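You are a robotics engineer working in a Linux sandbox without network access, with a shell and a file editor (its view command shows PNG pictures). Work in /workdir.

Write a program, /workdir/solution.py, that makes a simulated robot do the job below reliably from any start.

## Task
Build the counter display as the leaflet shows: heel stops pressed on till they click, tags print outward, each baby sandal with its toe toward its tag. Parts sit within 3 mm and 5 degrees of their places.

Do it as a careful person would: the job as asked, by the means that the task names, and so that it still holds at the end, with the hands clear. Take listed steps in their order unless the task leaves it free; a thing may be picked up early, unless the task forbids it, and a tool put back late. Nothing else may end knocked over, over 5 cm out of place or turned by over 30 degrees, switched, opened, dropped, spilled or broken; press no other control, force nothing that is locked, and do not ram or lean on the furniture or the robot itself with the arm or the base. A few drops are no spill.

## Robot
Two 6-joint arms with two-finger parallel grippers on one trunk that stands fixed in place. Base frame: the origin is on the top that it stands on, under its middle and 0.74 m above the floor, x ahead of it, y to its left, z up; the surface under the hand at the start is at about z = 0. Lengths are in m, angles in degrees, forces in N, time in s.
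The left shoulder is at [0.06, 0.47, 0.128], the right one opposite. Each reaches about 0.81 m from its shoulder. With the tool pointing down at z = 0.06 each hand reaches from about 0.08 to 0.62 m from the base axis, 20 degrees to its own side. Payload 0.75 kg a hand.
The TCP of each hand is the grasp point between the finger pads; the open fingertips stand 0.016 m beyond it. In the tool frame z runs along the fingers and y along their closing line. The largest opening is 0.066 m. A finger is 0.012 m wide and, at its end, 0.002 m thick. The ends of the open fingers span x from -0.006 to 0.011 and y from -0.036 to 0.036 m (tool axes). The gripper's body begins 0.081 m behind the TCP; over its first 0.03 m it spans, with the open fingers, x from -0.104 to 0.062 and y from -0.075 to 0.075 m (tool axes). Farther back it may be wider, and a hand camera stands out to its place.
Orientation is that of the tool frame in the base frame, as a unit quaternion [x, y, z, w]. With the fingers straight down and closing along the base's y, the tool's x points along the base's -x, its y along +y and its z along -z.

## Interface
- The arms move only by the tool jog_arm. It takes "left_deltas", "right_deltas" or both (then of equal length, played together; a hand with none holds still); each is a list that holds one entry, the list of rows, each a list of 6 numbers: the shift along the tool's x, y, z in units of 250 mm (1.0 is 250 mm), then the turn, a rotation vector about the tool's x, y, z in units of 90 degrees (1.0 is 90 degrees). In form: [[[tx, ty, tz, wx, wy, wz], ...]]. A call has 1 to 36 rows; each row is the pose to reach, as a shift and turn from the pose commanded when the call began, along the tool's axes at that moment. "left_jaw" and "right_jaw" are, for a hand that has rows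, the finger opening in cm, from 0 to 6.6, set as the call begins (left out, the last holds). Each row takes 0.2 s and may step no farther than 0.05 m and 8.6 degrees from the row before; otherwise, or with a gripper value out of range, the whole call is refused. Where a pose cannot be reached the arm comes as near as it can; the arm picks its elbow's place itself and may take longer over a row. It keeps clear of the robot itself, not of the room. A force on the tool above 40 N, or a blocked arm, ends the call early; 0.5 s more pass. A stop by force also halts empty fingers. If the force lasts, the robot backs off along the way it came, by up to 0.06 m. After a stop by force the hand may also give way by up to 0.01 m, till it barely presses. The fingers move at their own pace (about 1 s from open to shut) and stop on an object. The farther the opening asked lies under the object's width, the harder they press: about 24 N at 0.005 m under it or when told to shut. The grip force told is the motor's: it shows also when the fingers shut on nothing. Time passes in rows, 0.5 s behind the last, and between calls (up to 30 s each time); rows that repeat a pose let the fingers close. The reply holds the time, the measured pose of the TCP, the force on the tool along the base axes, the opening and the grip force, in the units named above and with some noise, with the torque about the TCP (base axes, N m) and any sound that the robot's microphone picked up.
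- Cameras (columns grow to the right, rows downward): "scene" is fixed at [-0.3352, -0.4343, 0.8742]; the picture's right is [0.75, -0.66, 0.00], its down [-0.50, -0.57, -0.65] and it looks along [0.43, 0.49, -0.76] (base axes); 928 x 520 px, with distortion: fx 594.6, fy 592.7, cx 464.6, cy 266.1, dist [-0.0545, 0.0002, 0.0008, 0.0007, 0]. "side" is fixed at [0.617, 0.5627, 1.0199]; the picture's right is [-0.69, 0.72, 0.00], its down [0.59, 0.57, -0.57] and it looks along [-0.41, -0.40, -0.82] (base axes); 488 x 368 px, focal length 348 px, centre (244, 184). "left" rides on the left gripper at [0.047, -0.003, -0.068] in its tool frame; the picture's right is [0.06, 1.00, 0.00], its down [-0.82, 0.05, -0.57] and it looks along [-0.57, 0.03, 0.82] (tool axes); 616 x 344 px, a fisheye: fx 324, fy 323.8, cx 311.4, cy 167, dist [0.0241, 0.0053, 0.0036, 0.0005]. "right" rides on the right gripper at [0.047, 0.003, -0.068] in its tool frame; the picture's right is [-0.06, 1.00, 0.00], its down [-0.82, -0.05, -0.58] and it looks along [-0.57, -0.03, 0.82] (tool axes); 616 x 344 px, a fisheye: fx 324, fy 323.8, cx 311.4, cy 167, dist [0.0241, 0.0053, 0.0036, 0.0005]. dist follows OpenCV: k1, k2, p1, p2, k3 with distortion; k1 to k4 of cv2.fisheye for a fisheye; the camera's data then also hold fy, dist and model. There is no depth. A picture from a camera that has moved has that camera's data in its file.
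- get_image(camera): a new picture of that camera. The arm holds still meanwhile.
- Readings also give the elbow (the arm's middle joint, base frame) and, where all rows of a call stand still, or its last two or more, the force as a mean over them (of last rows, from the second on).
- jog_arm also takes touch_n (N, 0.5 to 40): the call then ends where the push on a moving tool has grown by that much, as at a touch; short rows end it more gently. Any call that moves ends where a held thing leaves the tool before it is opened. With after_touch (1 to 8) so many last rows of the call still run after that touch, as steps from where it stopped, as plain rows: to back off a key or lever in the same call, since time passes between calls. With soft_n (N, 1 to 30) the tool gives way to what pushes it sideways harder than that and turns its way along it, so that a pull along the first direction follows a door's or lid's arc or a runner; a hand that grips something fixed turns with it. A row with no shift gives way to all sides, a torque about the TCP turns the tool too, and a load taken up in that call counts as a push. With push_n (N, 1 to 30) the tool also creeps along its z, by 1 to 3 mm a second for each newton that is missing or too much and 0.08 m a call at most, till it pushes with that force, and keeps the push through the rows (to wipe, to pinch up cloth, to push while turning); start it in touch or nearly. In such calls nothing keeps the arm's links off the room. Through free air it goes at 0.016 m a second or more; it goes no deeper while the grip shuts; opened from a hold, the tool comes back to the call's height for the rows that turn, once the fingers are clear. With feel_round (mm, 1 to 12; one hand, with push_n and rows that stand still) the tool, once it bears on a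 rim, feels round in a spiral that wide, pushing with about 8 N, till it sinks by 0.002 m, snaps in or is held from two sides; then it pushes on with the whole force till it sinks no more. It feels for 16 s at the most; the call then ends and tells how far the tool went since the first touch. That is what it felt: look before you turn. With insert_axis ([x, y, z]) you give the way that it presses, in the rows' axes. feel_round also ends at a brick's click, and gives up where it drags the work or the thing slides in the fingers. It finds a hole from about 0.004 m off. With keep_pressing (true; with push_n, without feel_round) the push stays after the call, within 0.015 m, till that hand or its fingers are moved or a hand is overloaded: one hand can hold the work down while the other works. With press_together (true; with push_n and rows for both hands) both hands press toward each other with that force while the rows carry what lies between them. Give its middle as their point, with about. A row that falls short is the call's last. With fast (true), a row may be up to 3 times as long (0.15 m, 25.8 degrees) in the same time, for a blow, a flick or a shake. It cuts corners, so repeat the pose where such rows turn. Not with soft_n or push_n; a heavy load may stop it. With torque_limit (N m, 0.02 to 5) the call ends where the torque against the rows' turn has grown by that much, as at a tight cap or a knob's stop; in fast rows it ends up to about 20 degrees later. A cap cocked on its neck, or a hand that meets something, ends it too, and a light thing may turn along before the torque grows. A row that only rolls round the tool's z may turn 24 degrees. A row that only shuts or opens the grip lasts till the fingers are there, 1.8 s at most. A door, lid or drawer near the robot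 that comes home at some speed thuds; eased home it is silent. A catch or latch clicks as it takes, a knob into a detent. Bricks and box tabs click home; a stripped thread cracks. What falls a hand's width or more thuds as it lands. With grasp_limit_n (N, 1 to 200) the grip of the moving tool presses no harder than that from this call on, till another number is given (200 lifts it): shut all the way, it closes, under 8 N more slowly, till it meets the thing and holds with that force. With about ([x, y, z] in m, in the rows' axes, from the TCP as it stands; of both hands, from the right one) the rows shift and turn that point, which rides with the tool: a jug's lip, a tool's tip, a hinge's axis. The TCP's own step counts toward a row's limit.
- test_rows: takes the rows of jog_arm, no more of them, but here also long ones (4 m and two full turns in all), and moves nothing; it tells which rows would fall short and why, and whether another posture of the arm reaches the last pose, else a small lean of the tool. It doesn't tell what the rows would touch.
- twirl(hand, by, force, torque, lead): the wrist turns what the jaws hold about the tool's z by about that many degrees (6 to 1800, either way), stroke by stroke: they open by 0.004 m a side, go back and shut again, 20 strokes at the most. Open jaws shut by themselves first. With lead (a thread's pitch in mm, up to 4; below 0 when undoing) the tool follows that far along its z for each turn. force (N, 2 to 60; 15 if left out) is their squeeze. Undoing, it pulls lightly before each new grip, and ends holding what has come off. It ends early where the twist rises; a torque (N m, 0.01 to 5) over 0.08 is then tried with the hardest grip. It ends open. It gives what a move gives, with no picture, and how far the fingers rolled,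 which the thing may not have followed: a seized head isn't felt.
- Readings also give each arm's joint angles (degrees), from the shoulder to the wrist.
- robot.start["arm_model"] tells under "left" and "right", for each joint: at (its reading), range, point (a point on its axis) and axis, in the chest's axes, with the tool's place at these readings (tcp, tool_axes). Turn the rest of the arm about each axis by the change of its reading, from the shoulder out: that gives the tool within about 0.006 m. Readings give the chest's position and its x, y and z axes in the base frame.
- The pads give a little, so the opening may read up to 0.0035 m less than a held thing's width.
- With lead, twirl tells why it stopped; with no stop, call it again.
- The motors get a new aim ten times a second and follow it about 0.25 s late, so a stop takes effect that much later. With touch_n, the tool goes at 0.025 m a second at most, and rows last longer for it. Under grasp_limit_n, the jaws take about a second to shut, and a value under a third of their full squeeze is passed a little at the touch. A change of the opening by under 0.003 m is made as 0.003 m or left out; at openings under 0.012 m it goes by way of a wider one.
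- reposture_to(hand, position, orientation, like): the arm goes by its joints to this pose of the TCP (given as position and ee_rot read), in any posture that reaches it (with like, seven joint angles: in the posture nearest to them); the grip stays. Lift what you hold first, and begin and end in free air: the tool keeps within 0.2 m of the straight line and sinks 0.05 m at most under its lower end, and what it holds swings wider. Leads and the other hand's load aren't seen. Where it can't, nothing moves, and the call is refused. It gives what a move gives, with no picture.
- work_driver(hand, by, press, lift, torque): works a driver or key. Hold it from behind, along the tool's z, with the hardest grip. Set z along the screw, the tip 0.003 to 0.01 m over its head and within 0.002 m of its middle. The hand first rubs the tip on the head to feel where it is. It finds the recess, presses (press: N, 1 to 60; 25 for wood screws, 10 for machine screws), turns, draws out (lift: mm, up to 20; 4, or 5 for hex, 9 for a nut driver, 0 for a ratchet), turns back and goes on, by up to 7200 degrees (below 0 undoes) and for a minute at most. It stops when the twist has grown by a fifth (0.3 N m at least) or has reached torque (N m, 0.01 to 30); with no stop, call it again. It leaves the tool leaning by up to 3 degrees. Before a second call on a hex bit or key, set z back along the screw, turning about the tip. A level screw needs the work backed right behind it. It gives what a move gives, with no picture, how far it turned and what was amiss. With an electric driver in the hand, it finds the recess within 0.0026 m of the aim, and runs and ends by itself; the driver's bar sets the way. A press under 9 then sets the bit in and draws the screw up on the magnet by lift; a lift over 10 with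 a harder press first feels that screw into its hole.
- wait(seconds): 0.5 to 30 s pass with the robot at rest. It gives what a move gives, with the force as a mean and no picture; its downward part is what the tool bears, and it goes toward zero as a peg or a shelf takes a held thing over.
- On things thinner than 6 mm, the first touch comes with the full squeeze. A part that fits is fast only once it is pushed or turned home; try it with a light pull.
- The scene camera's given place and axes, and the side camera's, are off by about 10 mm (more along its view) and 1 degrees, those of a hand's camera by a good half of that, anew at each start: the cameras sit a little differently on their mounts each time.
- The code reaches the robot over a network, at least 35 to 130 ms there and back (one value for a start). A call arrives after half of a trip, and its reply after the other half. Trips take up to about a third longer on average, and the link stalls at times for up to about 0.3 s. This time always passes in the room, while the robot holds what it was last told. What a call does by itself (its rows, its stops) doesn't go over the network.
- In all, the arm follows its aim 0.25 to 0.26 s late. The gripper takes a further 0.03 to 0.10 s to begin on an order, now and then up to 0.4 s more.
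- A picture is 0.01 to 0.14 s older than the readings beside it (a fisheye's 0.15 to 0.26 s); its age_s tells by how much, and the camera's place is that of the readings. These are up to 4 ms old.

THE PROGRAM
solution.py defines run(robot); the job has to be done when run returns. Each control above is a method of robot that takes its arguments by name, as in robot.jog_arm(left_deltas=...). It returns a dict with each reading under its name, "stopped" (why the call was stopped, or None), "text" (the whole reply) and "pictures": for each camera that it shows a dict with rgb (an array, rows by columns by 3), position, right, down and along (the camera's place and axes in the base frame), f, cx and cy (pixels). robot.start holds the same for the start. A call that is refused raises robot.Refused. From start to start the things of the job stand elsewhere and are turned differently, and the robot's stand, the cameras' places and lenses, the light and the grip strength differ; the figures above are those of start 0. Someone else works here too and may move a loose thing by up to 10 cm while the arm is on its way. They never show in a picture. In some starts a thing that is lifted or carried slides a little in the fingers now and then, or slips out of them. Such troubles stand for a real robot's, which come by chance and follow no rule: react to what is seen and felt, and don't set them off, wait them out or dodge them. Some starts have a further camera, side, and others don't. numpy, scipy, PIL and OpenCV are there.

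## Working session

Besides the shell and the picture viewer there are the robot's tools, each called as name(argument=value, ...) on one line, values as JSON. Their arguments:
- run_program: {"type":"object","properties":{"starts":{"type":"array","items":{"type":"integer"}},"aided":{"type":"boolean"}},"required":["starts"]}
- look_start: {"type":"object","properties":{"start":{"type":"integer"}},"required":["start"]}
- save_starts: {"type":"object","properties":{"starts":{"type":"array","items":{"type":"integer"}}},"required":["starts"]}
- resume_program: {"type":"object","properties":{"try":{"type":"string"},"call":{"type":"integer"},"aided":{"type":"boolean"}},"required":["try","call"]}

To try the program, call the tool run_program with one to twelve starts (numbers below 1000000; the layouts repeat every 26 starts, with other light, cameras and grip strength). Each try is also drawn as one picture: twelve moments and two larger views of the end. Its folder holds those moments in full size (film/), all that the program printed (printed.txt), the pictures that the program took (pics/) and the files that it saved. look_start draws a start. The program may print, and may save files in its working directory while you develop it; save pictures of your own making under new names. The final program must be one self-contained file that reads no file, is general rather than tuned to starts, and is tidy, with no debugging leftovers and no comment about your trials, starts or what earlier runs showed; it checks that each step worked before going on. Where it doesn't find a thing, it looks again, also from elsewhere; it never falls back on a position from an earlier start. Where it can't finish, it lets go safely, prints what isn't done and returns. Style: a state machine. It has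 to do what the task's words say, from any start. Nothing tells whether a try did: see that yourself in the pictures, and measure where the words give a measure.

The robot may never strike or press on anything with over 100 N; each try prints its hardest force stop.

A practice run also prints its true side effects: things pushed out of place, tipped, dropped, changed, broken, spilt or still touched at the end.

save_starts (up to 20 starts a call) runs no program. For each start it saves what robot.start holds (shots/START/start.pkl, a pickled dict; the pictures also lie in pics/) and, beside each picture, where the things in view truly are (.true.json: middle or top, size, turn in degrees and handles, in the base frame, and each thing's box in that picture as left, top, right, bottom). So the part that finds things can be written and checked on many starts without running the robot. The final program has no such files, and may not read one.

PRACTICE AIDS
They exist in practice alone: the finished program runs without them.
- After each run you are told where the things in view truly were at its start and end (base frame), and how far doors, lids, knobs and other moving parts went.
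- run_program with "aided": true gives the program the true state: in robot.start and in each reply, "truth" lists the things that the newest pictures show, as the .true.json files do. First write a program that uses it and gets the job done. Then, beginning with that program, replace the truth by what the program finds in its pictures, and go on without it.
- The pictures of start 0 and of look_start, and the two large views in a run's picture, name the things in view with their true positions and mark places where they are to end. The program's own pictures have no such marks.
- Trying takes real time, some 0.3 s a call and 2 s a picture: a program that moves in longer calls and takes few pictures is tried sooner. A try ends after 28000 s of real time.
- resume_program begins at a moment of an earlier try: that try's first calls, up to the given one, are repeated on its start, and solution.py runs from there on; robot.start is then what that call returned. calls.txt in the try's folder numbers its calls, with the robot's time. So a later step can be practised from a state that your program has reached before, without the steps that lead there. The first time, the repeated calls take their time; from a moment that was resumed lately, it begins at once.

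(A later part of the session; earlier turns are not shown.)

```bash
cd /workdir; cat src/z_job.py | head -520
```

```text
# ---------------------------------------------------------------- the job

SEEN_BEFORE = spread([4 * MM, 4 * MM, 1.2 * MM], np.array([0.25, 0.25, 4]) * DEG)
IN_DISPLAY = spread([1.5 * MM, 1.5 * MM, 1.2 * MM], np.array([0.15, 0.15, 0.4]) * DEG)
AS_IT_IS = spread(0.2 * MM, 0.2 * DEG)
JUST_PLACED = spread([3 * MM, 3 * MM, 3 * MM], np.array([1, 2, 3]) * DEG)
ENTRY_SHIFTS = 1.2 * MM * np.array([0 * X, 0 * X, X, -X, Y, -Y])
LIGHT_GRIP, FULL_GRIP = 1.0, 200.0
MOST_TROUBLES, MOST_STATES = 16, 700


class Job:
    """The state machine: each state is a method that returns the next one."""

    def __init__(self, robot):
        self.arms = [Arm(robot, name) for name in ("left", "right")]
        self.calibration, self.room, self.steps = Calibration(self.arms), Room(), leaflet_steps()
        self.seats = sum(self.steps, [])
        self.things, self.views, self.unconfirmed, self.parked = [], [], [], set()
        self.plate = self.seat = self.move = self.hold = self.goal = self.spot = None
        self.arm, self.entries, self.troubles, self.is_in_doubt = self.arms[0], 0, 0, False

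    # ------------------------------------------------------------ what is where

    def other(self, arm):
        return self.arms[arm is self.arms[0]]

    def parking(self, arm):
        return arm.joints(perch(arm, 12 * DEG, 0.28, 0.28))

    def furniture(self):
        return TRUNK + self.room.solids()

    def missing(self):
        kinds = [seat.kind for seat in self.seats]
        for thing in self.things:
            kinds.remove(thing.kind)
        return kinds

    def space(self, arm, without=None):
        """Everything that an arm could run into."""
        other = self.other(arm)
        return space_of([thing for thing in self.things if thing is not without],
                        self.furniture() + link_solids(other.frames(other.q)) + [TABLE]
                        + ([] if self.plate is None else placed(self.plate, PLATE_SOLIDS)))

    def occluders(self, view, *without):
        return space_of([thing for thing in self.things if thing not in without], view.robot_shape + self.room.leaflet_solids())

    def planner(self, thing, others=None, ahead=()):
        fixed = {arm: self.furniture() + link_solids(self.other(arm).frames(self.parking(self.other(arm)))) for arm in self.arms}
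        return Planner(self.arms, thing, [other for other in others or self.things if other is not thing], fixed, self.plate, ahead)

    def put_in_seat(self, thing, seat):
        thing.T, thing.seat, seat.thing = seat.pose(self.plate), seat, thing

    def unseat(self, thing):
        if thing.seat is not None:
            thing.seat.thing, thing.seat = None, None

    # ------------------------------------------------------------ getting about

    def high_router(self, arm):
        """Routes that stay above any part, seen or not."""
        return Router(arm, self.space(arm) + [PARTS_ZONE], arm.opening)

    def go_high(self, arm, q):
        """Takes an empty hand to these joint angles over the top of everything; tells whether there was a way."""
        router, path = self.high_router(arm), []
        if router.gap(arm.q) < 0.01:
            ways = Router(arm, self.space(arm), arm.opening).ways_out(arm.q)
            path = min(ways, key=lambda way: (-min(router.gap(way[-1]), 0.025), len(way)))[1:]
        rest = router.route(path[-1] if path else arm.q, q)
        if rest is not None:
            self.parked.discard(arm)
            self.arm = arm
            arm.follow(path + rest, FULL_OPENING if not path else None)
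        return rest is not None

    def park(self, arm):
        if arm not in self.parked and not self.go_high(arm, self.parking(arm)):
            raise Trouble(f"the {arm.name} arm finds no way to its parking place")
        self.parked.add(arm)

    def go_to(self, arm, T, opening, shunned=()):
        """Takes an empty hand to a pose among the parts, with the other arm out of the way."""
        self.park(self.other(arm))
        self.parked.discard(arm)
        self.arm, q = arm, arm.joints(T)
        for more in (shunned, ()) if q is not None else ():
            path = Router(arm, self.space(arm) + more, max(arm.opening, opening)).route(arm.q, q)
            if path is not None:
                return arm.follow(path, opening)
        raise Trouble(f"the {arm.name} arm finds no way there")

    # ------------------------------------------------------------ looking

    def look(self, arm):
        view, other = arm.look(), self.other(arm)
        view.robot_shape = TRUNK + link_solids(other.frames(other.q)) + link_solids(arm.frames(arm.q))[:2]
        note_view(view)  # dev
        return view

    def sight_plate(self, arm):
        view = self.look(arm)
        self.views.append(view)
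        if sum(s.arm is arm and not s.of_plate for s in self.calibration.sightings) < 3:
            self.calibration.see_fingers(view)
        seen = self.calibration.see_plate(view, Space(view.robot_shape))
        self.plate = self.calibration.plate
        return seen

    def lookout(self, arm, options, centre, radius):
        """Goes to the option that best shows what is still unseen within a circle; tells whether one was worth it."""
        spots, worth = self.room.wanted(self.plate)
        worth = worth * np.where(spots[:, 1] * arm.chain.side < 0.1, 1.0, 0.2) * (norm(spots - centre) < radius)
        router, hiding = self.high_router(arm), space_of([thing for thing in self.things if thing.seat], TRUNK + self.room.leaflet_solids())
        gains = [(worth @ shown(arm, q, spots, hiding)) / (1 + 0.15 * abs(q - arm.q).max()) for q in options]
        for k in np.argsort(gains)[::-1]:
            if gains[k] > 12 and router.gap(options[k]) > 0.025 and self.go_high(arm, options[k]):
                del options[k]
                return True
        return False

    def confirm(self, thing, view, prior=SEEN_BEFORE):
        """Corrects a part's pose by a close view; tells whether the part is there."""
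        occluders = self.occluders(view, thing) + placed(self.plate, PLATE_SOLIDS[:1])
        fit = best_fit(view, thing.kind.outline, [thing.T], prior, 16, occluders, thing.kind.roughness)
        note_fit("confirm", view, thing.kind.outline, fit, thing.T)  # dev
        there = merit(thing.kind, fit) > 0 and paint_share(thing.kind, fit.T, [view], occluders)[0] > thing.kind.least_paint / 2
        if there:
            thing.T = fit.T
        return there

    def is_holding(self):
        return self.hold is not None and self.arm.opening > self.move.pick.grip.width - 0.007

    def see_hold(self, view):
        """Measures how the part lies in the fingers."""
        thing, kind = self.move.thing, self.move.thing.kind
        if not self.is_holding():
            raise Trouble(f"the {kind.name} has left the fingers")
        prior = spread(np.array([3, 0.4, 3]) * MM, np.array([0.5, 4, 0.5]) * DEG, view.tool[:3, :3])
        outline = partial(in_frame, kind.held_outline, self.hold)
        fit = best_fit(view, outline, [view.tool], prior, 24, roughness=kind.roughness)
        if support(fit) < 0.75:
            starts = [view.tool @ pose((x * 0.004, 0, z * 0.004), rot_y(a * 7 * DEG)) for x, z, a in np.r_[np.eye(3), -np.eye(3)]]
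            fit = best_fit(view, outline, [view.tool] + starts, prior, 24, roughness=kind.roughness)
        unchanged = fit_outline([view], outline, view.tool, AS_IT_IS, (2,), roughness=kind.roughness, lenient=True)
        is_credible = is_within(fit.T, view.tool, 1.2 * MM, 1.5 * DEG) or is_clearly_better(fit, unchanged)
        note_fit("hold %s %.0f" % ("+" if is_credible else "-", unchanged.matched), view, outline, fit, view.tool, True)  # dev
        if support(fit) > 0.35 and is_credible:
            self.hold = inverse(view.tool) @ fit.T @ self.hold
        thing.T = view.tool @ self.hold

    def see_seat(self, view, seat):
        """Where a seat is, as this view shows it."""
        outline, T, base = plate_outline, self.plate, None
        if seat.base is not None:
            outline, T, base = SHELF.outline_with_pin if seat.kind is STOP else SHELF.outline, seat.base.pose(self.plate), seat.base.thing
        fit = best_fit(view, outline, [T], IN_DISPLAY, 12, self.occluders(view, base))
        note_fit("seat", view, outline, fit, T)  # dev
        if fit.expected > 30 and support(fit) < 0.3:
            raise Trouble(f"the place for the {seat.name} does not look as it should")
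        return (fit.T if fit.matched > 10 and support(fit) > 0.45 else T) @ seat.place

    def verify(self, seat, view):
        """Checks in a view that a part sits in its seat; a part that lies off it is to be placed again."""
        thing, T = seat.thing, self.see_seat(view, seat)
        kind, occluders = thing.kind, self.occluders(view, thing) + placed(self.plate, PLATE_SOLIDS[:1])
        fit = best_fit(view, kind.outline, [T @ slip for slip in kind.slips], JUST_PLACED, 12, occluders, kind.roughness)
        note_fit("verify " + kind.name, view, kind.outline, fit, T)  # dev
        painted, in_view = paint_share(kind, fit.T, [view], occluders)
        if in_view > 0.4 and painted < kind.least_paint / 3 and support(fit) < 0.4:
            raise Trouble(f"the {seat.name} is not there")
        if fit.matched > 12 and merit(kind, fit) > 0:
            thing.T = fit.T
            thing.weigh_mark(view, occluders)
            if thing.sits_well(T):
                self.put_in_seat(thing, seat)
            else:
                print(f"The {seat.name} sits badly and is placed again.")
                self.unseat(thing)

    # ------------------------------------------------------------ states: getting to know the table

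    def calibrate(self):
        for arm in self.arms:
            self.park(self.other(arm))
            for bearing, radius, z, tilt in ((62, 0.36, 0.3, 0), (64, 0.48, 0.28, -10), (45, 0.36, 0.3, 0), (75, 0.4, 0.3, 0)):
                q = arm.joints(perch(arm, bearing * DEG, radius, z, tilt * DEG))
                if q is not None and self.go_high(arm, q) and self.sight_plate(arm):
                    break
            else:
                raise Trouble("the plate is not in sight")
            for q in in_order(arm.aim, self.calibration.best_viewpoints(arm, self.high_router(arm), 6)):
                if self.go_high(arm, q):
                    self.sight_plate(arm)
            for view in self.views:
                view.refresh()
                if view.arm is arm:
                    self.room.add(view)
            options = lookouts(arm)
            for _ in range(10):
                self.room.find_leaflet(self.plate)
                if not self.lookout(arm, options, np.zeros(3), np.inf):
                    break
                self.sight_plate(arm)
                self.room.add(self.views[-1])
        self.room.find_leaflet(self.plate)
        return self.take_stock

    def take_stock(self):
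        for view in self.views:
            view.refresh()
        fixed = TRUNK + self.room.leaflet_solids() + placed(self.plate, PLATE_SOLIDS[:1])
        self.things += find_parts(self.views, self.missing(), self.things, fixed)
        note("stock", "missing", [k.name for k in self.missing()], "plate", show(self.plate), len(self.views))  # dev
        return self.choose

    def search(self):
        """Looks over the table afresh, in ever wider circles round the trouble spot, until every part is accounted for."""
        self.views, self.is_in_doubt = [], False
        self.room.covered[:] = 0
        for radius in (0.15, 0.35, np.inf):
            for arm in sorted(self.arms, key=lambda arm: norm(arm.chain.shoulder - self.spot)):
                options, before = lookouts(arm), len(self.views)
                self.park(self.other(arm))
                while len(self.views) < before + 8 and self.lookout(arm, options, self.spot, radius):
                    self.views.append(self.look(arm))
                    self.room.add(self.views[-1])
                if len(self.views) > before and self.review():
                    return self.choose
        return self.choose

    def review(self):
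        """Brings the plate and the parts up to date by the newest views; tells whether all parts are known."""
        self.follow_plate()
        fixed = TRUNK + self.room.leaflet_solids() + placed(self.plate, PLATE_SOLIDS[:1])
        for thing in list(self.things):
            if not is_still_there(thing, self.views, space_of([other for other in self.things if other is not thing], fixed)):
                note("gone", thing.kind.name, show(thing.T))  # dev
                self.unseat(thing)
                self.things.remove(thing)
        for seat in self.seats:
            if seat.thing is None and seat.kind in self.missing() and norm((seat.pose(self.plate)[:3, 3] - self.spot)[:2]) < 0.06:
                self.find_at_seat(seat, space_of(self.things, fixed))
        shelves = [thing.solids()[0] for thing in self.things if thing.kind is SHELF]
        for ground in [TABLE] + placed(self.plate, PLATE_SOLIDS[:1]) + shelves:
            if self.missing() and (ground is TABLE or len(self.views) > 2):
                found = find_parts(self.views, self.missing(), self.things, fixed, ground, fallen=True)
                note("found", [(t.kind.name, show(t.T)) for t in found])  # dev
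                self.things += found
        return not self.missing()

    def find_at_seat(self, seat, occluders):
        """Takes note of a part that has fallen into its seat or onto it, so that it is placed afresh."""
        thing = find_near(self.views, seat.kind, seat.pose(self.plate), occluders)
        note("at seat", seat.name, thing and show(thing.T))  # dev
        if thing is not None:
            self.things.append(thing)
            for view in self.views:
                thing.weigh_mark(view, occluders + view.robot_shape)

    def follow_plate(self):
        """Takes the display along if the views show that its plate has been moved."""
        for view in best_views(self.views, self.plate[:3, 3], Space(TRUNK), 1):
            occluders = self.occluders(view)
            fit = best_fit(view, plate_outline, [self.plate], SEEN_BEFORE, 12, occluders)
            if support(fit) < 0.5:
                fit = best_fit(view, plate_outline, [self.plate] + plate_guesses(view)[:8], SEEN_BEFORE, 20, Space(view.robot_shape))
            note_fit("plate", view, plate_outline, fit, self.plate)  # dev
            if fit.matched > 50 and support(fit) > 0.5 and not is_within(fit.T, self.plate, 2.5 * MM, DEG):
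                self.plate = pose(fit.T[:3, 3] * [1, 1, 0], rot_z(heading(fit.T)))
                for seat in self.seats:
                    if seat.thing is not None:
                        seat.thing.T = seat.pose(self.plate)

    # ------------------------------------------------------------ states: moving one part

    def choose(self):
        checkpoint(self)  # dev
        self.move, self.entries = None, 0
        if self.troubles >= MOST_TROUBLES:
            return self.finish
        if self.is_in_doubt:
            return self.search
        step = next((step for step in self.steps if not all(seat.is_done() for seat in step)), None)
        if step is None:
            return self.inspect
        for self.seat in step:
            if self.seat.thing is not None and not self.seat.is_done():
                return self.press_home
        for self.seat in self.seats[self.seats.index(step[-1]) + 1:]:
            self.move = self.early_move(self.seat)
            if self.move is not None:
                return self.approach
        for self.seat in (seat for seat in step if seat.thing is None):
            self.move = self.best_move(self.seat)
            if self.move is not None:
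                return self.study if self.move.thing.needs_study() else self.approach
        self.spot = self.plate[:3, 3]
        raise Trouble(f"no {self.seat.kind.family} can be found and gripped")

    def loose(self, kind):
        return [thing for thing in self.things if thing.kind is kind and thing.seat is None]

    def best_move(self, seat):
        planners, best = [self.planner(thing) for thing in self.loose(seat.kind)], None
        for plan in (Planner.direct, Planner.relay):
            for planner in planners if plan is Planner.direct or best is None or best.cost > RELAY_COST + 2 else ():
                best = plan(planner, seat, np.inf if best is None else best.cost) or best
        return best

    def early_move(self, seat):
        """A move that fetches a part for a later seat from where the display would wall it in, or None."""
        step = next(k for k, step in enumerate(self.steps) if seat in step)
        earlier = sum(self.steps[:step], [])
        ahead = [Thing(other.kind, other.pose(self.plate)) for other in earlier if other.thing is None]
        staying = [thing for thing in self.things if thing.seat or all(thing.kind is not other.kind for other in earlier)]
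        for thing in self.loose(seat.kind):
            if not thing.is_judged and norm(thing.middle() - self.plate[:3, 3]) < 0.33:
                thing.is_judged = True
                later = min((berth.cost for berth in self.planner(thing, staying + ahead).best_berths(1)), default=np.inf)
                move = later > 5 and self.planner(thing, ahead=ahead).relay(seat, later + RELAY_COST)
                if move:
                    return move
        return None

    def study(self):
        """Takes a closer look at a part whose front and back are still in doubt."""
        thing, options = self.move.thing, []
        thing.studies, self.spot = thing.studies + 1, thing.middle()
        random = np.random.default_rng(thing.studies)
        for arm in self.arms:
            router = Router(arm, self.planner(thing).spaces(arm, thing.T)[1] + thing.solids(), FULL_OPENING)
            for yaw, tilt, distance in random.uniform((-np.pi, -0.6, 0.17), (np.pi, 0.6, 0.32), (200, 3)):
                R = rot_z(yaw) @ rot_y(tilt) @ DOWN
                T = pose(self.spot - R @ apply(arm.mount, Z * distance), R)
                if arm.strain(T) < 3 and router.gap(arm.solve(T)) > ROUTE_MARGIN:
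                    view = arm.preview(arm.solve(T))
                    clarity = thing.kind.mark(view, thing.T, self.occluders(view, thing))[1]
                    options += [(clarity - 0.1 * arm.strain(T), arm, T)] * bool(clarity > 0.5)
        note("STUDY", thing.kind.name, thing.evidence, len(options))  # dev
        if options:
            _, arm, T = max(options, key=lambda option: option[0])
            self.go_to(arm, T, FULL_OPENING)
            view = self.look(arm)
            if self.confirm(thing, view):
                thing.weigh_mark(view, self.occluders(view, thing))
        return self.choose

    def approach(self):
        note_move(self.move, self.seat)  # dev
        thing, pick = self.move.thing, self.move.pick
        was, self.spot = thing.T, thing.middle()
        leeway = cylinder(0.16, 0, apply(was, part_skin(thing.kind))[:, 2].max(), *self.spot[:2])
        self.go_to(pick.arm, shifted(pick.part @ pick.grip.T, Z * pick.rise), pick.opening, [leeway])
        view = self.look(pick.arm)
        found_again = any(kind is thing.kind and norm(place - self.spot) < 0.004 for kind, place in self.unconfirmed)
        if not self.confirm(thing, view, SEEN_BEFORE if was[2, 3] < PLATE_TOP + 0.01 else JUST_PLACED) and not found_again:
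            self.things.remove(thing)
            self.unconfirmed.append((thing.kind, self.spot))
            raise Trouble(f"the {thing.kind.name} is not where it was")
        if thing.weigh_mark(view, self.occluders(view, thing)) or not is_within(thing.T, was, 0.006, 6 * DEG):
            return self.choose
        self.move = self.move._replace(pick=pick._replace(part=thing.T @ inverse(was) @ pick.part))
        return self.grasp

    def grasp(self):
        thing, pick = self.move.thing, self.move.pick
        arm, T = pick.arm, pick.part @ pick.grip.T
        thing.failed_grips.append(pick.grip.T)
        for height in sorted({pick.rise - HOVER + 0.012, pick.rise - HOVER + 0.003, 0.006, 0.0}, reverse=True):
            arm.glide(shifted(T, Z * height))
            note("  down %.0f" % (height / MM), difference(arm.tool(), shifted(T, Z * height))[:3] / MM, arm.bearing)  # dev
            if arm.bearing > 14 and arm.tool()[2, 3] > T[2, 3] + 0.004:
                raise Trouble(f"the fingers met something on their way down to the {thing.kind.name}")
        arm.set_jaw(0, grasp_limit_n=FULL_GRIP)
        note("  grip", arm.opening, arm.squeeze, difference(arm.tool(), T)[:3] / MM)  # dev
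        if abs(arm.opening - pick.grip.width) > 0.007:
            raise Trouble(f"the fingers missed the {thing.kind.name}")
        ideal = inverse(pick.grip.T)
        self.hold = nudged(ideal, difference(inverse(arm.tool()) @ pick.part, ideal) * [1, 0, 1, 0, 1, 0])
        arm.glide(shifted(T, Z * pick.rise), touching=True)
        return self.carry

    def held(self):
        """The berth in which the part is now in the hand."""
        pick = self.move.pick
        return pick._replace(grip=pick.grip._replace(T=inverse(self.hold)))

    def carry(self):
        """Takes the part to just over its place, by the way that it really lies in the fingers."""
        thing, arm = self.move.thing, self.arm
        self.see_hold(self.look(arm))
        if not is_within(inverse(self.hold), self.move.place.grip.T, 0.004, 5 * DEG):
            self.move = self.planner(thing).onward(self.held(), self.seat, self.move.seat is None) or self.move
            note_move(self.move, self.seat)  # dev
        q = arm.joints(shifted(self.move.place.part @ inverse(self.hold), Z * self.move.place.rise))
        path = q is not None and Router(arm, self.space(arm, thing), arm.opening, apply(self.hold, part_skin(thing.kind))).route(arm.q, q)
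        if not path:
            raise Trouble(f"there is no way to carry the {thing.kind.name}")
        arm.follow(path, stride=0.03)
        if thing.kind is STOP and self.move.seat is not None:
            arm.set_jaw(0, grasp_limit_n=LIGHT_GRIP)
        return self.hover

    def hover(self):
        """Takes a last look at the part in the fingers and at its place below."""
        hold, view = self.hold, self.look(self.arm)
        self.see_hold(view)
        if not is_within(inverse(self.hold), inverse(hold), 0.004, 5 * DEG):
            return self.carry
        self.goal = self.move.place.part
        self.spot = self.goal[:3, 3]
        if self.move.seat is not None:
            self.goal = self.see_seat(view, self.seat) @ inverse(self.seat.pose(self.plate)) @ self.goal
        return self.set_down

    def set_down(self):
        """Lowers the part onto its place. A heel stop is held so lightly that it gives way before the shelf does."""
        kind, arm, seated = self.move.thing.kind, self.arm, self.move.seat is not None
        T, engage, level = self.goal @ inverse(self.hold), kind.engage * seated, self.goal[2, 3]
        arm.line_up(shifted(T, Z * engage + ENTRY_SHIFTS[self.entries] * bool(engage)), self.hold[:3, 3], 0.5 * MM if seated else 3 * MM)
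        arm.sink(self.hold[:3, 3], level + (engage - 0.0045 if engage else MM))
        if engage and kind is STOP:
            self.see_hold(self.look(arm))
        elif engage and (arm.tool() @ self.hold)[2, 3] < level + engage - 0.0025:
            arm.glide(shifted(T, -Z * 0.002), 0.004, touching=True)
        miss = difference(arm.tool() @ self.hold, self.goal)
        note("  set", difference(arm.tool() @ self.hold, self.goal) / np.repeat([MM, DEG], 3), arm.reply[arm.name + "_force"], arm.squeeze)  # dev
        if miss[2] < (0.0065 if kind is STOP else 0.0035) if engage else not seated or norm(miss[:2]) < (1.2 + 0.3 * self.entries) * MM:
            return self.let_go
        self.entries += 1
        if self.entries == len(ENTRY_SHIFTS):
            raise Trouble(f"the {self.seat.name} does not go in")
        arm.glide(shifted(T, Z * self.move.place.rise), touching=True)
        return self.hover

    def let_go(self):
        thing, arm, place = self.move.thing, self.arm, self.move.place
        arm.set_jaw(place.opening, grasp_limit_n=FULL_GRIP)
        thing.T, thing.failed_grips, thing.studies, self.hold = self.goal, [], 0, None
        if self.move.seat is not None:
            self.put_in_seat(thing, self.seat)
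            thing.placings += 1
        arm.rise(self.planner(thing).clearance(place.grip, self.goal))
        return self.check

    def check(self):
        thing, view = self.move.thing, self.look(self.arm)
        if thing.seat is not None:
            self.verify(thing.seat, view)
        elif not self.confirm(thing, view):
            raise Trouble(f"the {thing.kind.name} did not stay where it was put")
        return self.choose

    def press_home(self):
        """Presses a heel stop until it clicks, rocking the hand's weight from the shelf over onto the stop."""
        shelf, stop = self.seat.base.pose(self.plate), self.seat.thing
        self.spot, options = stop.middle(), []
        for arm, (T, tip, cost) in itertools.product(self.arms, straddles()):
            tools = np.array([shelf @ T, shifted(shelf @ T, Z * (HOVER + 0.012))])
            cost += arm.strain(tools).max() + (arm is not self.arm)
            if cost < np.inf:
                room = Router(arm, self.planner(stop).spaces(arm, shelf)[1], FULL_OPENING).body_gaps(arm.solve(tools[0]), 0.03).min()
                options += [(cost + 4 * ramp(room, 0.025, 0.0) ** 2, arm, T, tip)] * bool(room > 0.005)
        if not options:
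            raise Trouble(f"neither hand reaches the {self.seat.name}")
        _, arm, T, tip = min(options, key=lambda option: option[0])
        note("PRESS", arm.name, show(T), _)  # dev
        self.go_to(arm, shifted(shelf @ T, Z * HOVER), FULL_OPENING)
        T = self.see_seat(self.look(arm), self.seat) @ inverse(self.seat.place) @ T
        clicks = arm.clicks
        arm.line_up(T, tip, MM)
        arm.sink(tip, apply(T, tip)[2] - MM)
        for _ in range(8):
            if arm.clicks == clicks and arm.bearing < 33:
                arm.bear_down(tip, 5.0, shelf[:3, 1] * 0.25 * DEG)
                note("  press", difference(arm.tool(), T) / np.repeat([MM, DEG], 3), arm.reply[arm.name + "_force"], arm.reply[arm.name + "_torque"], arm.opening)  # dev
        stop.has_clicked = arm.clicks > clicks
        arm.rise(HOVER + 0.01)
        view = self.look(arm)
        self.verify(self.seat, view)
        self.verify(self.seat.base, view)
        if not stop.has_clicked:
            raise Trouble(f"the {self.seat.name} did not click")
        return self.choose

    # ------------------------------------------------------------ states: trouble and the end

    def recover(self):
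        """Frees the hand, puts aside what it holds, and has the table looked over."""
        arm, self.is_in_doubt = self.arm, True
        if not self.is_holding():
            if self.hold is not None:
                self.spot = arm.tool()[:3, 3] * [1, 1, 0]
                self.things.remove(self.move.thing)
            self.hold = None
            arm.set_jaw(max(arm.opening, self.move.pick.opening if self.move else 0.0), grasp_limit_n=FULL_GRIP)
        if arm.tool()[2, 3] < 0.22:
            arm.rise(0.04)
        arm.reset_aim()
        if self.hold is not None:
            held, self.entries = self.held(), 0
            self.move = self.planner(self.move.thing).onward(held, self.seat, True) or self.move._replace(place=held, seat=None)
            return self.carry
        return self.choose if self.things else self.calibrate

    def inspect(self):
        """Looks the finished display over from above."""
        self.views, self.spot = [], self.plate[:3, 3]
        spots = np.array([seat.thing.middle() for seat in self.seats[-6:]])
        for arm in (self.arm, self.other(self.arm)):
            self.park(self.other(arm))
            options = sorted(lookouts(arm), key=lambda q: norm(arm.camera(q)[:3, 3] - spots.mean(0)) - shown(arm, q, spots, Space(TRUNK)).sum())
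            if any(self.high_router(arm).gap(q) > 0.025 and self.go_high(arm, q) for q in options):
                self.views.append(self.look(arm))
        if not self.review():
```

```bash
cd /workdir; sed -n 520,570p src/z_job.py; cat src/a_base.py src/b_space.py
```

```text
        if not self.review():
            raise Trouble("a part has left its place")
        return self.finish

    def finish(self):
        for arm in self.arms:
            self.park(arm)
        return None

    def give_up(self):
        """Lowers what the hand still holds until something bears it, lets go and clears the hands."""
        if self.is_holding():
            load = apply(self.hold, part_skin(self.move.thing.kind))
            for _ in range(40):
                if self.arm.bearing < 12 and apply(self.arm.tool(), load)[:, 2].min() > 2 * MM:
                    self.arm.glide(shifted(self.arm.tool(), -Z * 0.007), touching=True)
            self.arm.set_jaw(self.move.pick.opening, grasp_limit_n=FULL_GRIP)
            self.hold = None
            self.arm.rise(0.06)
        return self.finish

    def report(self):
        undone = [seat.name for seat in self.seats if not seat.is_done()]
        print("Not done: " + "; ".join(undone) + "." if undone else "The display is built.")


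def run(robot):
    job = Job(robot)
    state = job.calibrate
    state = job.choose if RESUME else state  # dev
    for _ in range(MOST_STATES):
        try:
            state = state()
        except Exception as trouble:
            print(f"Trouble: {trouble}.")
            note("TROUBLE", trouble if isinstance(trouble, Trouble) else traceback.format_exc())  # dev
            job.troubles += 1
            state = job.recover if job.troubles <= MOST_TROUBLES else job.give_up
        if state is None or job.troubles > MOST_TROUBLES + 3:
            break
    job.report()
"""Builds the counter display: posts, shelves, heel stops, tags and sandals, in the leaflet's order.

Poses are 4x4 matrices in the base frame, in metres and radians. The hand cameras first calibrate both
arms on the base plate. Every part is then located, checked in the hand and checked at its place by
fitting its outline to the edges in a picture.
"""
import itertools
from collections import namedtuple
from functools import cache, partial

import cv2
import numpy as np
from scipy.interpolate import CubicSpline
from scipy.spatial import cKDTree
from scipy.spatial.transform import Rotation

MM = 1e-3
DEG = np.pi / 180
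X, Y, Z = np.eye(3)


# ---------------------------------------------------------------- geometry

def pose(place=(0, 0, 0), turn=None):
    T = np.eye(4)
    T[:3, 3] = place
    if turn is not None:
        T[:3, :3] = turn
    return T


def rot_x(a):
    c, s = np.cos(a), np.sin(a)
    return np.array([[1, 0, 0], [0, c, -s], [0, s, c]])


def rot_y(a):
    c, s = np.cos(a), np.sin(a)
    return np.array([[c, 0, s], [0, 1, 0], [-s, 0, c]])


def rot_z(a):
    c, s = np.cos(a), np.sin(a)
    return np.array([[c, -s, 0], [s, c, 0], [0, 0, 1]])


def rot(vector):
    return cv2.Rodrigues(np.array(vector, float))[0]


def rotvec(R):
    return Rotation.from_matrix(R).as_rotvec()


def inverse(T):
    return pose(-T[:3, :3].T @ T[:3, 3], T[:3, :3].T)


def apply(T, points):
    return np.asarray(points) @ T[:3, :3].T + T[:3, 3]


def shifted(T, by):
    moved = np.array(T)
    moved[..., :3, 3] += by
    return moved


def nudged(T, step):
    """T moved by step[:3] and turned about its own origin by step[3:], both along the outer axes."""
    return pose(T[:3, 3] + step[:3], rot(step[3:]) @ T[:3, :3])


def difference(A, B):
    """The step that nudges B into A."""
    return np.r_[A[:3, 3] - B[:3, 3], rotvec(A[:3, :3] @ B[:3, :3].T)]


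def is_within(A, B, shift, turn):
    step = difference(A, B)
    return norm(step[:3]) < shift and norm(step[3:]) < turn


def heading(T):
    return np.arctan2(T[1, 0], T[0, 0])


def norm(v):
    return np.linalg.norm(v, axis=-1)


def unit(v):
    return v / (norm(v)[..., None] + 1e-12)


def wrap(a):
    return (a + np.pi) % (2 * np.pi) - np.pi


def line(a, b, n):
    return np.linspace(np.array(a, float), np.array(b, float), n)


def spread(shift, turn, axes=None):
    """The information matrix of a pose known to these deviations along the given axes."""
    A = np.kron(np.eye(2), np.eye(3) if axes is None else axes)
    sigma = np.r_[np.broadcast_to(shift, 3), np.broadcast_to(turn, 3)]
    return A @ np.diag(sigma ** -2.0) @ A.T


# ---------------------------------------------------------------- kinematics

UPPER_ARM, ELBOW_SET, FOREARM, HAND_LENGTH = np.hypot(0.3, 0.05955), np.arctan2(0.05955, 0.3), 0.3, 0.1997
JOINT_LOW = np.array([-100, -98, 21, -100, 12, -170]) * DEG
JOINT_HIGH = np.array([130, 66, 172, 100, 122, 170]) * DEG
DOWN = np.diag([-1.0, 1.0, -1.0])


class Chain:
    """One arm's joints. side is 1 for the right arm and -1 for the left."""

    def __init__(self, side):
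        self.side = side
        self.shoulder = np.array([0.06, -side * 0.47, 0.128])

    def frames(self, q):
        """The frames of the upper arm, the forearm and the tool, each with its z along the link."""
        s = self.side
        turret = rot_z(s * q[0])
        upper = pose(self.shoulder, turret @ rot_y(q[1]))
        elbow = self.shoulder + turret @ rot_y(q[1] + ELBOW_SET)[:, 2] * UPPER_ARM
        fore = pose(elbow, turret @ rot_y(q[1] + q[2]) @ rot_z(s * q[3]))
        R = fore[:3, :3] @ rot_y(q[4]) @ rot_z(s * q[5])
        return upper, fore, pose(elbow + FOREARM * fore[:3, 2] + HAND_LENGTH * R[:, 2], R)

    def tool(self, q):
        return self.frames(q)[2]

    def jacobian(self, q):
        return np.array([difference(self.tool(q + step), self.tool(q)) for step in 1e-5 * np.eye(6)]).T / 1e-5

    def solve(self, T):
        """The elbow-up joint angles for a tool pose or a stack of them; not a number beyond the arm's length."""
        s = self.side
        x, y, z = np.moveaxis(T[..., :3, 3] - HAND_LENGTH * T[..., :3, 2] - self.shoulder, -1, 0)
        c = (x * x + y * y + z * z - UPPER_ARM ** 2 - FOREARM ** 2) / (2 * UPPER_ARM * FOREARM)
        turn, bend = np.arctan2(y, x), np.arccos(np.where(abs(c) > 1, np.nan, c))
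        lean = np.arctan2(np.hypot(x, y), z) - np.arctan2(FOREARM * np.sin(bend), UPPER_ARM + FOREARM * c)
        cos_t, sin_t, cos_p, sin_p = (f(a)[..., None] for a in (turn, lean + bend) for f in (np.cos, np.sin))
        outward, across = cos_t * T[..., 0, :3] + sin_t * T[..., 1, :3], cos_t * T[..., 1, :3] - sin_t * T[..., 0, :3]
        under, along = cos_p * outward - sin_p * T[..., 2, :3], sin_p * outward + cos_p * T[..., 2, :3]
        return np.stack([s * turn, lean - ELBOW_SET, bend + ELBOW_SET, s * np.arctan2(across[..., 2], under[..., 2]),
                         np.arccos(np.clip(along[..., 2], -1, 1)), s * np.arctan2(along[..., 1], -along[..., 0])], -1)


# ---------------------------------------------------------------- solids and the robot's shape

Solid = namedtuple("Solid", "T half round")


def box(low, high):
    low, high = np.array(low, float), np.array(high, float)
    return Solid(pose((low + high) / 2), (high - low) / 2, False)


def cylinder(radius, bottom, top, x=0.0, y=0.0):
    return Solid(pose((x, y, (bottom + top) / 2)), np.array([radius, radius, (top - bottom) / 2]), True)


def rod(a, b, radius):
    along = unit(b - a)
    across = unit(np.cross(along, Y if abs(along[1]) < 0.9 else X))
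    return Solid(pose((a + b) / 2, np.c_[across, np.cross(along, across), along]),
                 np.array([radius, radius, norm(b - a) / 2]), True)


def placed(T, solids):
    return [solid._replace(T=T @ solid.T) for solid in solids]


def skin(solid, step):
    """Points on a solid's surface, about a step apart."""
    axes = [np.linspace(-h, h, int(np.ceil(2 * h / step)) + 1) for h in solid.half]
    grid = np.stack(np.meshgrid(*axes, indexing="ij"), -1).reshape(-1, 3)
    grid = grid[np.isclose(abs(grid), solid.half).any(1)]
    if solid.round:
        grid[:, :2] *= (abs(grid[:, :2]).max(1) / (norm(grid[:, :2]) + 1e-9))[:, None]
    return apply(solid.T, grid)


class Space:
    """A set of boxes and cylinders that can be asked for distances and lines of sight."""

    SLABS = np.array([X, Y, Z, unit(X + Y), unit(X - Y)])

    def __init__(self, solids):
        self.solids = list(solids)
        self.centre = np.array([s.T[:3, 3] for s in self.solids]).reshape(-1, 3)
        self.axes = np.array([s.T[:3, :3] for s in self.solids]).reshape(-1, 3, 3)
        self.half = np.array([s.half for s in self.solids]).reshape(-1, 3)
        self.round = np.array([s.round for s in self.solids], bool)

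    def __add__(self, solids):
        return Space(self.solids + list(solids))

    def distances(self, points, which=slice(None)):
        local = (points[None] - self.centre[which, None]) @ self.axes[which]
        half, is_round = self.half[which, None], self.round[which]
        d = abs(local) - half
        d[is_round, :, 0] = np.hypot(local[is_round, :, 0], local[is_round, :, 1]) - half[is_round, :, 0]
        d[is_round, :, 1] = -1
        return norm(np.maximum(d, 0)) + np.minimum(d.max(-1), 0)

    def gaps(self, points, limit):
        """The least distance of the points from each solid, told only up to the limit."""
        middle, gaps = points.mean(0), np.full(len(self.solids), limit)
        near = self.distances(middle[None])[:, 0] < norm(points - middle).max() + limit
        gaps[near] = self.distances(points, near).min(1, initial=limit)
        return gaps

    def gap(self, points, limit=0.03):
        return self.gaps(points, limit).min(initial=limit)

    def depth(self, eye, rays, slack=0.0):
        """How far each ray runs from the eye before it meets a solid, grown by the slack."""
        start = ((eye - self.centre)[:, None] @ self.axes) @ self.SLABS.T
        way = (rays[None] @ self.axes) @ self.SLABS.T
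        way[abs(way) < 1e-9] = 1e-9
        corners = np.where(self.round, self.half[:, 0], 1e3)
        width = np.c_[self.half, corners, corners][:, None] + slack
        a, b = (-width - start) / way, (width - start) / way
        enter, leave = np.minimum(a, b).max(-1), np.maximum(a, b).min(-1)
        return np.where((enter < leave) & (enter > 0), enter, 9.0).min(0, initial=9.0)

    def hides(self, eye, points):
        return self.depth(eye, unit(points - eye), MM) < norm(points - eye) - 6 * MM


FULL_OPENING = 0.066
FINGERTIP = 0.016
# Sections through a finger: z, then the least and greatest x and y, with y counted from the gripping face.
FINGER_SECTIONS = np.array([[-81, -32, 28, 5, 42], [-68, -32, 28, 5, 34], [-40, -23, 23, 4, 31],
                            [-25, -17, 17, 3, 20], [0, -8, 11.5, 0, 9], [16, -6, 9, 0, 2.5]]) * MM
PALM = [box((-0.04, -0.075, -0.112), (0.04, 0.075, -0.081)), box((-0.104, -0.035, -0.125), (-0.04, 0.035, -0.081)),
        box((0.04, -0.018, -0.112), (0.062, 0.018, -0.066)), box((-0.035, -0.035, -0.215), (0.035, 0.035, -0.112))]


def finger_skin():
    points = []
    for z in np.r_[np.arange(16, -24, -4), np.arange(-24, -81, -8)] * MM:
        x0, x1, y0, y1 = (np.interp(z, FINGER_SECTIONS[:, 0], column) for column in FINGER_SECTIONS.T[1:])
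        points += [(x, y, z) for x in np.linspace(x0, x1, 4) for y in (y0, y1)]
        points += [(x, (y0 + y1) / 2, z) for x in (x0, x1)]
    return np.array(points)


FINGER_SKIN = finger_skin()
PALM_SKIN = np.vstack([skin(solid, step) for solid, step in zip(PALM, (0.016, 0.016, 0.014, 0.035))])


def fingers_skin(opening):
    one = FINGER_SKIN + Y * opening / 2
    return np.vstack([one, one * [1, -1, 1]])


def link_solids(frames):
    """The upper arm, the forearm and the hand."""
    upper, fore, tool = frames
    return (placed(upper, [box((-0.03, -0.035, -0.03), (0.08, 0.035, 0.335))])
            + placed(fore, [box((-0.035, -0.045, -0.03), (0.035, 0.045, FOREARM + 0.03))])
            + placed(tool, PALM + [box((-0.03, -0.07, -0.081), (0.03, 0.07, FINGERTIP))]))


def trunk_solids():
    solids = [cylinder(0.051, 0, 0.09), rod(np.array([0, 0, 0.07]), np.array([-0.165, 0, 0.565]), 0.03),
              box((-0.19, -0.07, 0.55), (-0.03, 0.07, 0.75))]
    for y in (0.47, -0.47):
        solids += [placed(pose((0.06, y, 0), rot_z(turn * DEG)), [box((-0.104, -0.043, 0), (0.104, 0.043, 0.02))])[0] for turn in range(0, 180, 45)]
        solids += [cylinder(0.075, 0, 0.085, 0.06, y), cylinder(0.05, 0, 0.16, 0.06, y),
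                   box((-0.14, y - 0.1, 0), (0, y + 0.1, 0.06))]
    return solids


TRUNK = trunk_solids()
TABLE = box((-1, -1.5, -0.2), (1.5, 1.5, 0))
```

```bash
cd /workdir; cat src/e_arm.py src/f_route.py
```

```text
# ---------------------------------------------------------------- arms

FRICTION_BAND = np.array([0.12, 0.25, 0.35, 0.2, 0.25, 0.2]) * DEG
GIVE = np.array([0.2, 0.19, 0.24, 0.7, 0.7, 0.7]) * DEG  # how far each joint yields to one newton metre
SHOULDER = np.eye(6)[1]
# Expected size of an arm's faults: joint zeros, camera place and turn, shoulder place and turn, tool place.
FAULT_SIZE = np.r_[np.array([1.5, 1, 1, 3, 2, 3]) * DEG, [7 * MM] * 3, [0.6 * DEG] * 3,
                   [0.7 * MM] * 3, np.array([0.5, 0.5, 0.05]) * DEG, [0.5 * MM] * 3]


class Trouble(Exception):
    """A step did not go as planned."""


class Arm:
    """One arm. Joint angles are the ones that its motors read; poses are calibrated."""

    def __init__(self, robot, name):
        self.robot, self.name = robot, name
        side = 1 if name == "right" else -1
        self.chain = Chain(side)
        self.nominal_mount = pose((0.0469, side * 0.0028, -0.068), rot_z(-side * 176.55 * DEG) @ rot_y(35.08 * DEG) @ rot_z(-90 * DEG))
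        self.calibrate(np.zeros(len(FAULT_SIZE)))
        self.play, self.sag, self.clicks = np.zeros(6), np.zeros(6), 0
        self.take(robot.start)
        self.aim = self.q
        self.first_picture = robot.start["pictures"][name]
        self.table_colour = table_colour(self.preview(self.q))

    def calibrate(self, fault):
        shoulder = pose(self.chain.shoulder)
        self.fault, self.zeros, self.tip = fault, fault[:6], pose(fault[18:])
        self.mount = nudged(self.nominal_mount, fault[6:12])
        self.stand = nudged(shoulder, fault[12:18]) @ inverse(shoulder)

    def frames(self, q):
        upper, fore, tool = self.chain.frames(q + self.zeros)
        return self.stand @ upper, self.stand @ fore, self.stand @ tool @ self.tip

    def tool(self, q=None):
        return self.frames(self.q if q is None else q)[2]

    def camera(self, q):
        return self.tool(q) @ self.mount

    def slopes(self, function):
        """How each fault nudges the pose that the function returns."""
        fault, T, columns = self.fault, function(), []
        for step in 1e-5 * np.eye(len(fault)):
            self.calibrate(fault + step)
            columns.append(difference(function(), T) / 1e-5)
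        self.calibrate(fault)
        return np.array(columns).T

    def solve(self, T):
        return self.chain.solve(inverse(self.stand) @ T @ inverse(self.tip)) - self.zeros

    def joints(self, T, excess=0.0):
        """The joint readings that put the tool at this pose, or None."""
        q = self.solve(T)
        return q if np.all((q > JOINT_LOW - excess) & (q < JOINT_HIGH + excess)) else None

    def strain(self, T):
        """How awkward each of the tool poses is for the arm; infinite where it is out of reach."""
        q = self.solve(T)
        spare = np.minimum(q - JOINT_LOW, JOINT_HIGH - q) / DEG
        cost = ((ramp(spare, 15, 0) ** 2).sum(-1) + 4 * ramp(spare[..., 2], 30, 0) ** 2
                + (q[..., 3] / (50 * DEG)) ** 2 + (q[..., 5] / (200 * DEG)) ** 2)
        return np.where(spare.min(-1) > 4, cost, np.inf)

    def friction(self, q=None):
        """How far the aim of each joint must lead to move it; the shoulder's share grows with its load."""
        _, fore, tool = self.chain.frames(self.q if q is None else q)
        return FRICTION_BAND + SHOULDER * 1.4 * DEG * norm(((fore + tool)[:3, 3] / 2 - self.chain.shoulder)[:2])

    def take(self, reply):
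        """Takes over the readings; the rounded joint angles and tool pose refine each other."""
        self.reply, self.opening = reply, reply[self.name + "_gripper_width"]
        self.bearing, self.squeeze = reply[self.name + "_force"][2], reply[self.name + "_finger_force"]
        self.clicks += any(text.startswith("heard") and ("snap" in text or "click" in text) for text in reply["text"].splitlines())
        q = np.delete(reply[self.name + "_joint angles"], 2) * DEG
        read = pose(reply[self.name + "_position"], Rotation.from_quat(reply[self.name + "_ee_rot"]).as_matrix())
        J, weight = self.chain.jacobian(q), spread(0.1 * MM, 0.05 * DEG)
        self.q = q + np.linalg.solve(J.T @ weight @ J + spread(0.03 * DEG, 0.03 * DEG), J.T @ weight @ difference(read, self.chain.tool(q)))

    def rows(self, aims):
        back = inverse(self.chain.tool(self.aim))
        steps = [back @ self.chain.tool(q) for q in aims]
        return [[[float(v) for v in np.r_[T[:3, 3] / 0.25, rotvec(T[:3, :3]) / (np.pi / 2)]] for T in steps]]

    def send(self, aims, jaw=None, **options):
        """Runs one call through these joint aims."""
        order = {self.name + "_deltas": self.rows(aims), **options}
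        if jaw is not None:
            order[self.name + "_jaw"] = float(np.clip(jaw, 0, FULL_OPENING) * 100)
        was, steps = self.q, np.diff([self.aim] + list(aims), axis=0)
        self.take(self.robot.jog_arm(**order))
        if self.reply["stopped"] or "out of reach" in self.reply["text"]:
            self.aim, self.play = self.q, np.zeros(6)
            raise Trouble(f"the {self.name} arm was stopped: {self.reply['stopped'] or 'out of reach'}")
        band = self.friction()
        for step in np.where(abs(steps).sum(0) > 4 * band, steps, (steps.sum(0) - self.q + was) / len(steps)):
            self.play = np.clip(self.play + step / band, -1, 1)
        self.aim = aims[-1]

    def divide(self, a, b, stride):
        """Joint aims from a to b that move the tool by no more than the stride each."""
        n = max(1, int(np.ceil(abs(b - a).max() / (stride * 200 * DEG))))
        while True:
            aims = line(a, b, n + 1)
            tools = [self.chain.tool(q) for q in aims]
            steps = np.array([difference(A, B) for A, B in zip(tools[1:], tools)])
            if norm(steps[:, :3]).max() <= stride and norm(steps[:, 3:]).max() <= stride * 180 * DEG:
                return list(aims[1:])
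            n += 1 + n // 8

    def follow(self, path, jaw=None, stride=0.044):
        """Goes through the joint waypoints and comes to rest. A rising shoulder has both weight and friction against it."""
        aims = [self.aim]
        for a, b in zip([self.aim + SHOULDER * (self.q - self.aim)] + path, path):
            for q in (a, b):
                aims += self.divide(aims[-1], q - 2 * (b[1] < a[1]) * SHOULDER * self.friction(q), stride)
        aims = aims[1:] + aims[-1:] * 2
        for part in np.array_split(aims, 1 + len(aims) // 30):
            self.send(list(part), jaw)

    def glide(self, T, step=0.015, touching=False):
        """Moves the tool straight to a pose, aiming beyond it by the friction and by the sag last seen in free air."""
        start = self.tool()
        way = difference(T, start)
        count = int(max(norm(way[:3]) / step, norm(way[3:]) / (5 * DEG))) + 1
        path = [self.joints(nudged(start, way * share), 2.5 * DEG) for share in np.arange(1, count + 1) / count]
        if any(q is None for q in path):
            raise Trouble(f"the {self.name} arm cannot reach that far")
        if not touching:
            self.sag = self.aim - self.q - self.play * self.friction()
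        moves = abs(path[-1] - self.q) > 0.5 * FRICTION_BAND.min()
        play = np.where(moves, 0.25 * self.play + 0.75 * np.sign(path[-1] - self.q), self.play)
        aims = [q + self.sag + play * self.friction() for q in path]
        self.send(self.divide(self.aim, aims[0], 0.04) + aims[1:] + aims[-1:] * 2)

    def rise(self, height):
        """Lifts the tool straight off what it touches, by as much of this height as it reaches."""
        for T in (shifted(self.tool(), Z * h) for h in np.linspace(height, 0, 8, endpoint=False)):
            if self.joints(T) is not None:
                return self.glide(T, touching=True)

    def line_up(self, T, point, tolerance):
        """Brings the tool to where a dip of the shoulder alone takes a point of it to its place under the pose T.

        The joints stick and slip, so each try ends a little off; the shoulder moves the hand almost straight down."""
        goal, target = self.joints(T), apply(T, point)
        if goal is None:
            raise Trouble(f"the {self.name} arm cannot reach that far")
        arc = (apply(self.tool(goal + 0.01 * SHOULDER), point) - target) / 0.01
        for height in (0.026, 0.01):
            self.glide(self.tool(goal + SHOULDER * height / arc[2]))
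        for k in range(8):
            miss = apply(self.tool(self.q + SHOULDER * (goal - self.q)), point) - target
            note("   miss", (miss - arc * miss[2] / arc[2])[:2] / MM, "h %.1f" % ((apply(self.tool(), point) - target)[2] / MM), (self.q - goal) / DEG * 10)  # dev
            if norm(miss - arc * miss[2] / arc[2]) < tolerance * (1 + k / 8):
                break
            self.glide(self.tool(goal + SHOULDER * min(self.q[1] - goal[1], 0.004 / arc[2])))

    def sink(self, point, level):
        """Dips by the shoulder until a point of the tool is at this height or something bears it."""
        free = np.clip(self.bearing, 2, 8)
        for _ in range(5):
            left = apply(self.tool(), point)[2] - level
            if left < 0 or self.bearing > free + 5:
                break
            turn = max(left + MM, 2.5 * MM) / -self.chain.jacobian(self.q)[2, 1] + (1 - self.play[1]) * self.friction()[1]
            self.send([self.aim + SHOULDER * turn * share for share in (0.4, 0.7, 1.0, 1.0, 1.0)])
            self.play[1] = 1.0
            note("   sink %.1f -> %.1f" % (left / MM, (apply(self.tool(), point)[2] - level) / MM), self.reply[self.name + "_force"])  # dev

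    def bear_down(self, point, force, turn):
        """Adds about this force, straight down, to what a point of the tool presses with, and turns the tool a little."""
        J, lever = self.chain.jacobian(self.q), self.tool()[:3, :3] @ point
        torques = J.T @ np.r_[-Z, np.cross(Z, lever)] * force
        self.send([self.aim + GIVE * torques + np.linalg.solve(J, np.r_[0, 0, 0, turn])] * 4)

    def set_jaw(self, opening, **options):
        self.send([self.aim] * 3, opening, **options)

    def reset_aim(self):
        """Makes the present pose the commanded one, which a stopped call leaves unknown."""
        self.aim, self.play = self.q, np.zeros(6)
        T = self.chain.tool(self.aim)
        self.take(self.robot.reposture_to(hand=self.name, position=T[:3, 3].tolist(), like=list(self.reply[self.name + "_joint angles"]),
                                          orientation=Rotation.from_matrix(T[:3, :3]).as_quat().tolist()))

    def preview(self, q):
        """The geometry of a view from these joint angles."""
        return View(self.first_picture, self, q)

    def look(self):
        """Takes a picture once the arm stands still."""
        for _ in range(4):
            was = self.q
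            self.take(self.robot.wait(seconds=0.5))
            if abs(self.q - was).max() < 0.1 * DEG:
                break
        return View(self.robot.get_image(camera=self.name)["pictures"][self.name], self, self.q)


# ---------------------------------------------------------------- routes through free air

UPPER_ARM_SOLID = box((-0.03, -0.035, -0.03), (0.08, 0.035, 0.335))
UPPER_SKIN = skin(box((-0.03, -0.035, 0.18), (0.08, 0.035, 0.335)), 0.055)
FORE_SKIN = skin(box((-0.035, -0.045, -0.03), (0.035, 0.045, FOREARM + 0.03)), 0.046)
LEVERS = np.array([0.8, 0.8, 0.55, 0.3, 0.33, 0.14])
ROUTE_MARGIN = 0.022
LINK_ALLOWANCE = 0.006  # the links' boxes are this much larger than the links
FOOT_GUARD = 0.055  # the robot refuses to bring a hand nearer than this to the core of its own foot


def perch(arm, bearing, radius, z, tilt=0.0):
    """A tool pose in the arm's own plane; the bearing counts from straight ahead toward the middle."""
    turn = rot_z(arm.chain.side * bearing)
    return pose(arm.chain.shoulder * [1, 1, 0] + turn @ X * radius + Z * z, turn @ rot_y(tilt) @ DOWN)


class Router:
    """Finds an arm's way through a space, with what its hand carries (points in the tool frame)."""

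    def __init__(self, arm, space, opening, load=()):
        self.arm, self.space, self.margin = arm, space, ROUTE_MARGIN
        self.hand = np.vstack([PALM_SKIN, fingers_skin(opening)])
        self.tips = np.vstack([fingers_skin(opening), np.reshape(load, (-1, 3))])
        self.upper_arm, self.foot = Space([UPPER_ARM_SOLID]), Space([cylinder(0.06, 0, 0.05, *arm.chain.shoulder[:2])])

    def body_gaps(self, q, limit):
        """The room round the arm behind the fingers, and between the hand and the arm's own upper part and foot."""
        upper, fore, tool = self.arm.frames(q)
        links = np.minimum(*(self.space.gaps(points, limit) for points in (apply(fore, FORE_SKIN), apply(upper, UPPER_SKIN))))
        return np.r_[self.space.gaps(apply(tool, PALM_SKIN), limit), links + LINK_ALLOWANCE,
                     self.upper_arm.gap(apply(inverse(upper) @ tool, np.vstack([PALM_SKIN[::3], self.tips[::3]])), limit) + LINK_ALLOWANCE,
                     self.foot.gap(apply(tool, self.hand), limit + FOOT_GUARD) - FOOT_GUARD]

    def gaps(self, q, limit=0.06):
        return np.r_[self.space.gaps(apply(self.arm.tool(q), self.tips), limit), self.body_gaps(q, limit)]

    def gap(self, q):
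        return self.gaps(q).min()

    def is_free(self, a, b, margins_a=1.0, margins_b=1.0):
        """Whether the straight way in the joints keeps the margin, which may taper toward what is near its ends."""
        length, gone = abs(b - a) @ LEVERS + 1e-9, 0.0
        while gone < length:
            margins = np.minimum(self.margin, np.minimum(margins_a + 0.1 * gone, margins_b + 0.1 * (length - gone)))
            spare = (self.gaps(a + (b - a) * gone / length) - margins).min()
            if spare < 0:
                return False
            gone += max(0.008, 1.3 * spare)
        return True

    def ways_out(self, q):
        """Short straight ways from q into freer air, as lists of waypoints."""
        T, ways = self.arm.tool(q), [[q]]
        margins = self.gaps(q) - 2 * MM
        inward = unit((self.arm.chain.shoulder - T[:3, 3]) * [1, 1, 0])
        for direction in (Z, -T[:3, 2], unit(Z + inward), unit(Z - inward), unit(0.3 * Z - inward)):
            way = [q]
            for rise in (0.04, 0.09, 0.15, 0.22):
                step = self.arm.joints(shifted(T, direction * rise))
                if step is None or not self.is_free(way[-1], step, margins + 0.1 * (rise - 0.04)):
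                    break
                way = way + [step]
                ways.append(way)
        return ways

    def route(self, a, b):
        """Joint waypoints from a to b, with the full margin if that can be had; or None."""
        for self.margin in (ROUTE_MARGIN, 0.7 * ROUTE_MARGIN):
            path = self.search(a, b)
            if path is not None:
                return path
        return None

    def search(self, a, b):
        margins_a, margins_b = self.gaps(a) - 2 * MM, self.gaps(b) - 2 * MM

        def is_open(p, q):
            key = p.tobytes(), q.tobytes()
            if key not in known:
                known[key] = self.is_free(p, q, margins_a if p is a else 1.0, margins_b if q is b else 1.0)
            return known[key]
        known, vias, random = {}, [[]], np.random.default_rng(0)
        if is_open(a, b):
            return [b]
        for _ in range(30):
            bearing = random.uniform(min(a[0], b[0]) - 0.3, max(a[0], b[0]) + 0.3)
            q = self.arm.joints(perch(self.arm, bearing, random.uniform(0.22, 0.42), random.uniform(0.2, 0.34), random.uniform(-0.3, 0.3)))
            if q is not None and self.gap(q) > 1.5 * self.margin:
                vias.append([np.r_[q[:5], random.choice([a[5], b[5], 0.0])]])
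        options = [(out, via, back[::-1]) for out, via, back in itertools.product(self.ways_out(a), vias, self.ways_out(b))]
        options.sort(key=lambda option: (abs(np.diff(sum(option, []), axis=0)) @ LEVERS).sum() + 0.5 * len(option[1]))
        for out, via, back in options:
            if all(is_open(p, q) for p, q in zip([out[-1]] + via, via + [back[0]])):
                path = out + via + back
                for stop in path[1:-1]:
                    k = next(k for k, q in enumerate(path) if q is stop)
                    path = path[:k] + path[k + is_open(path[k - 1], path[k + 1]):]
                return path[1:]
        return None
```

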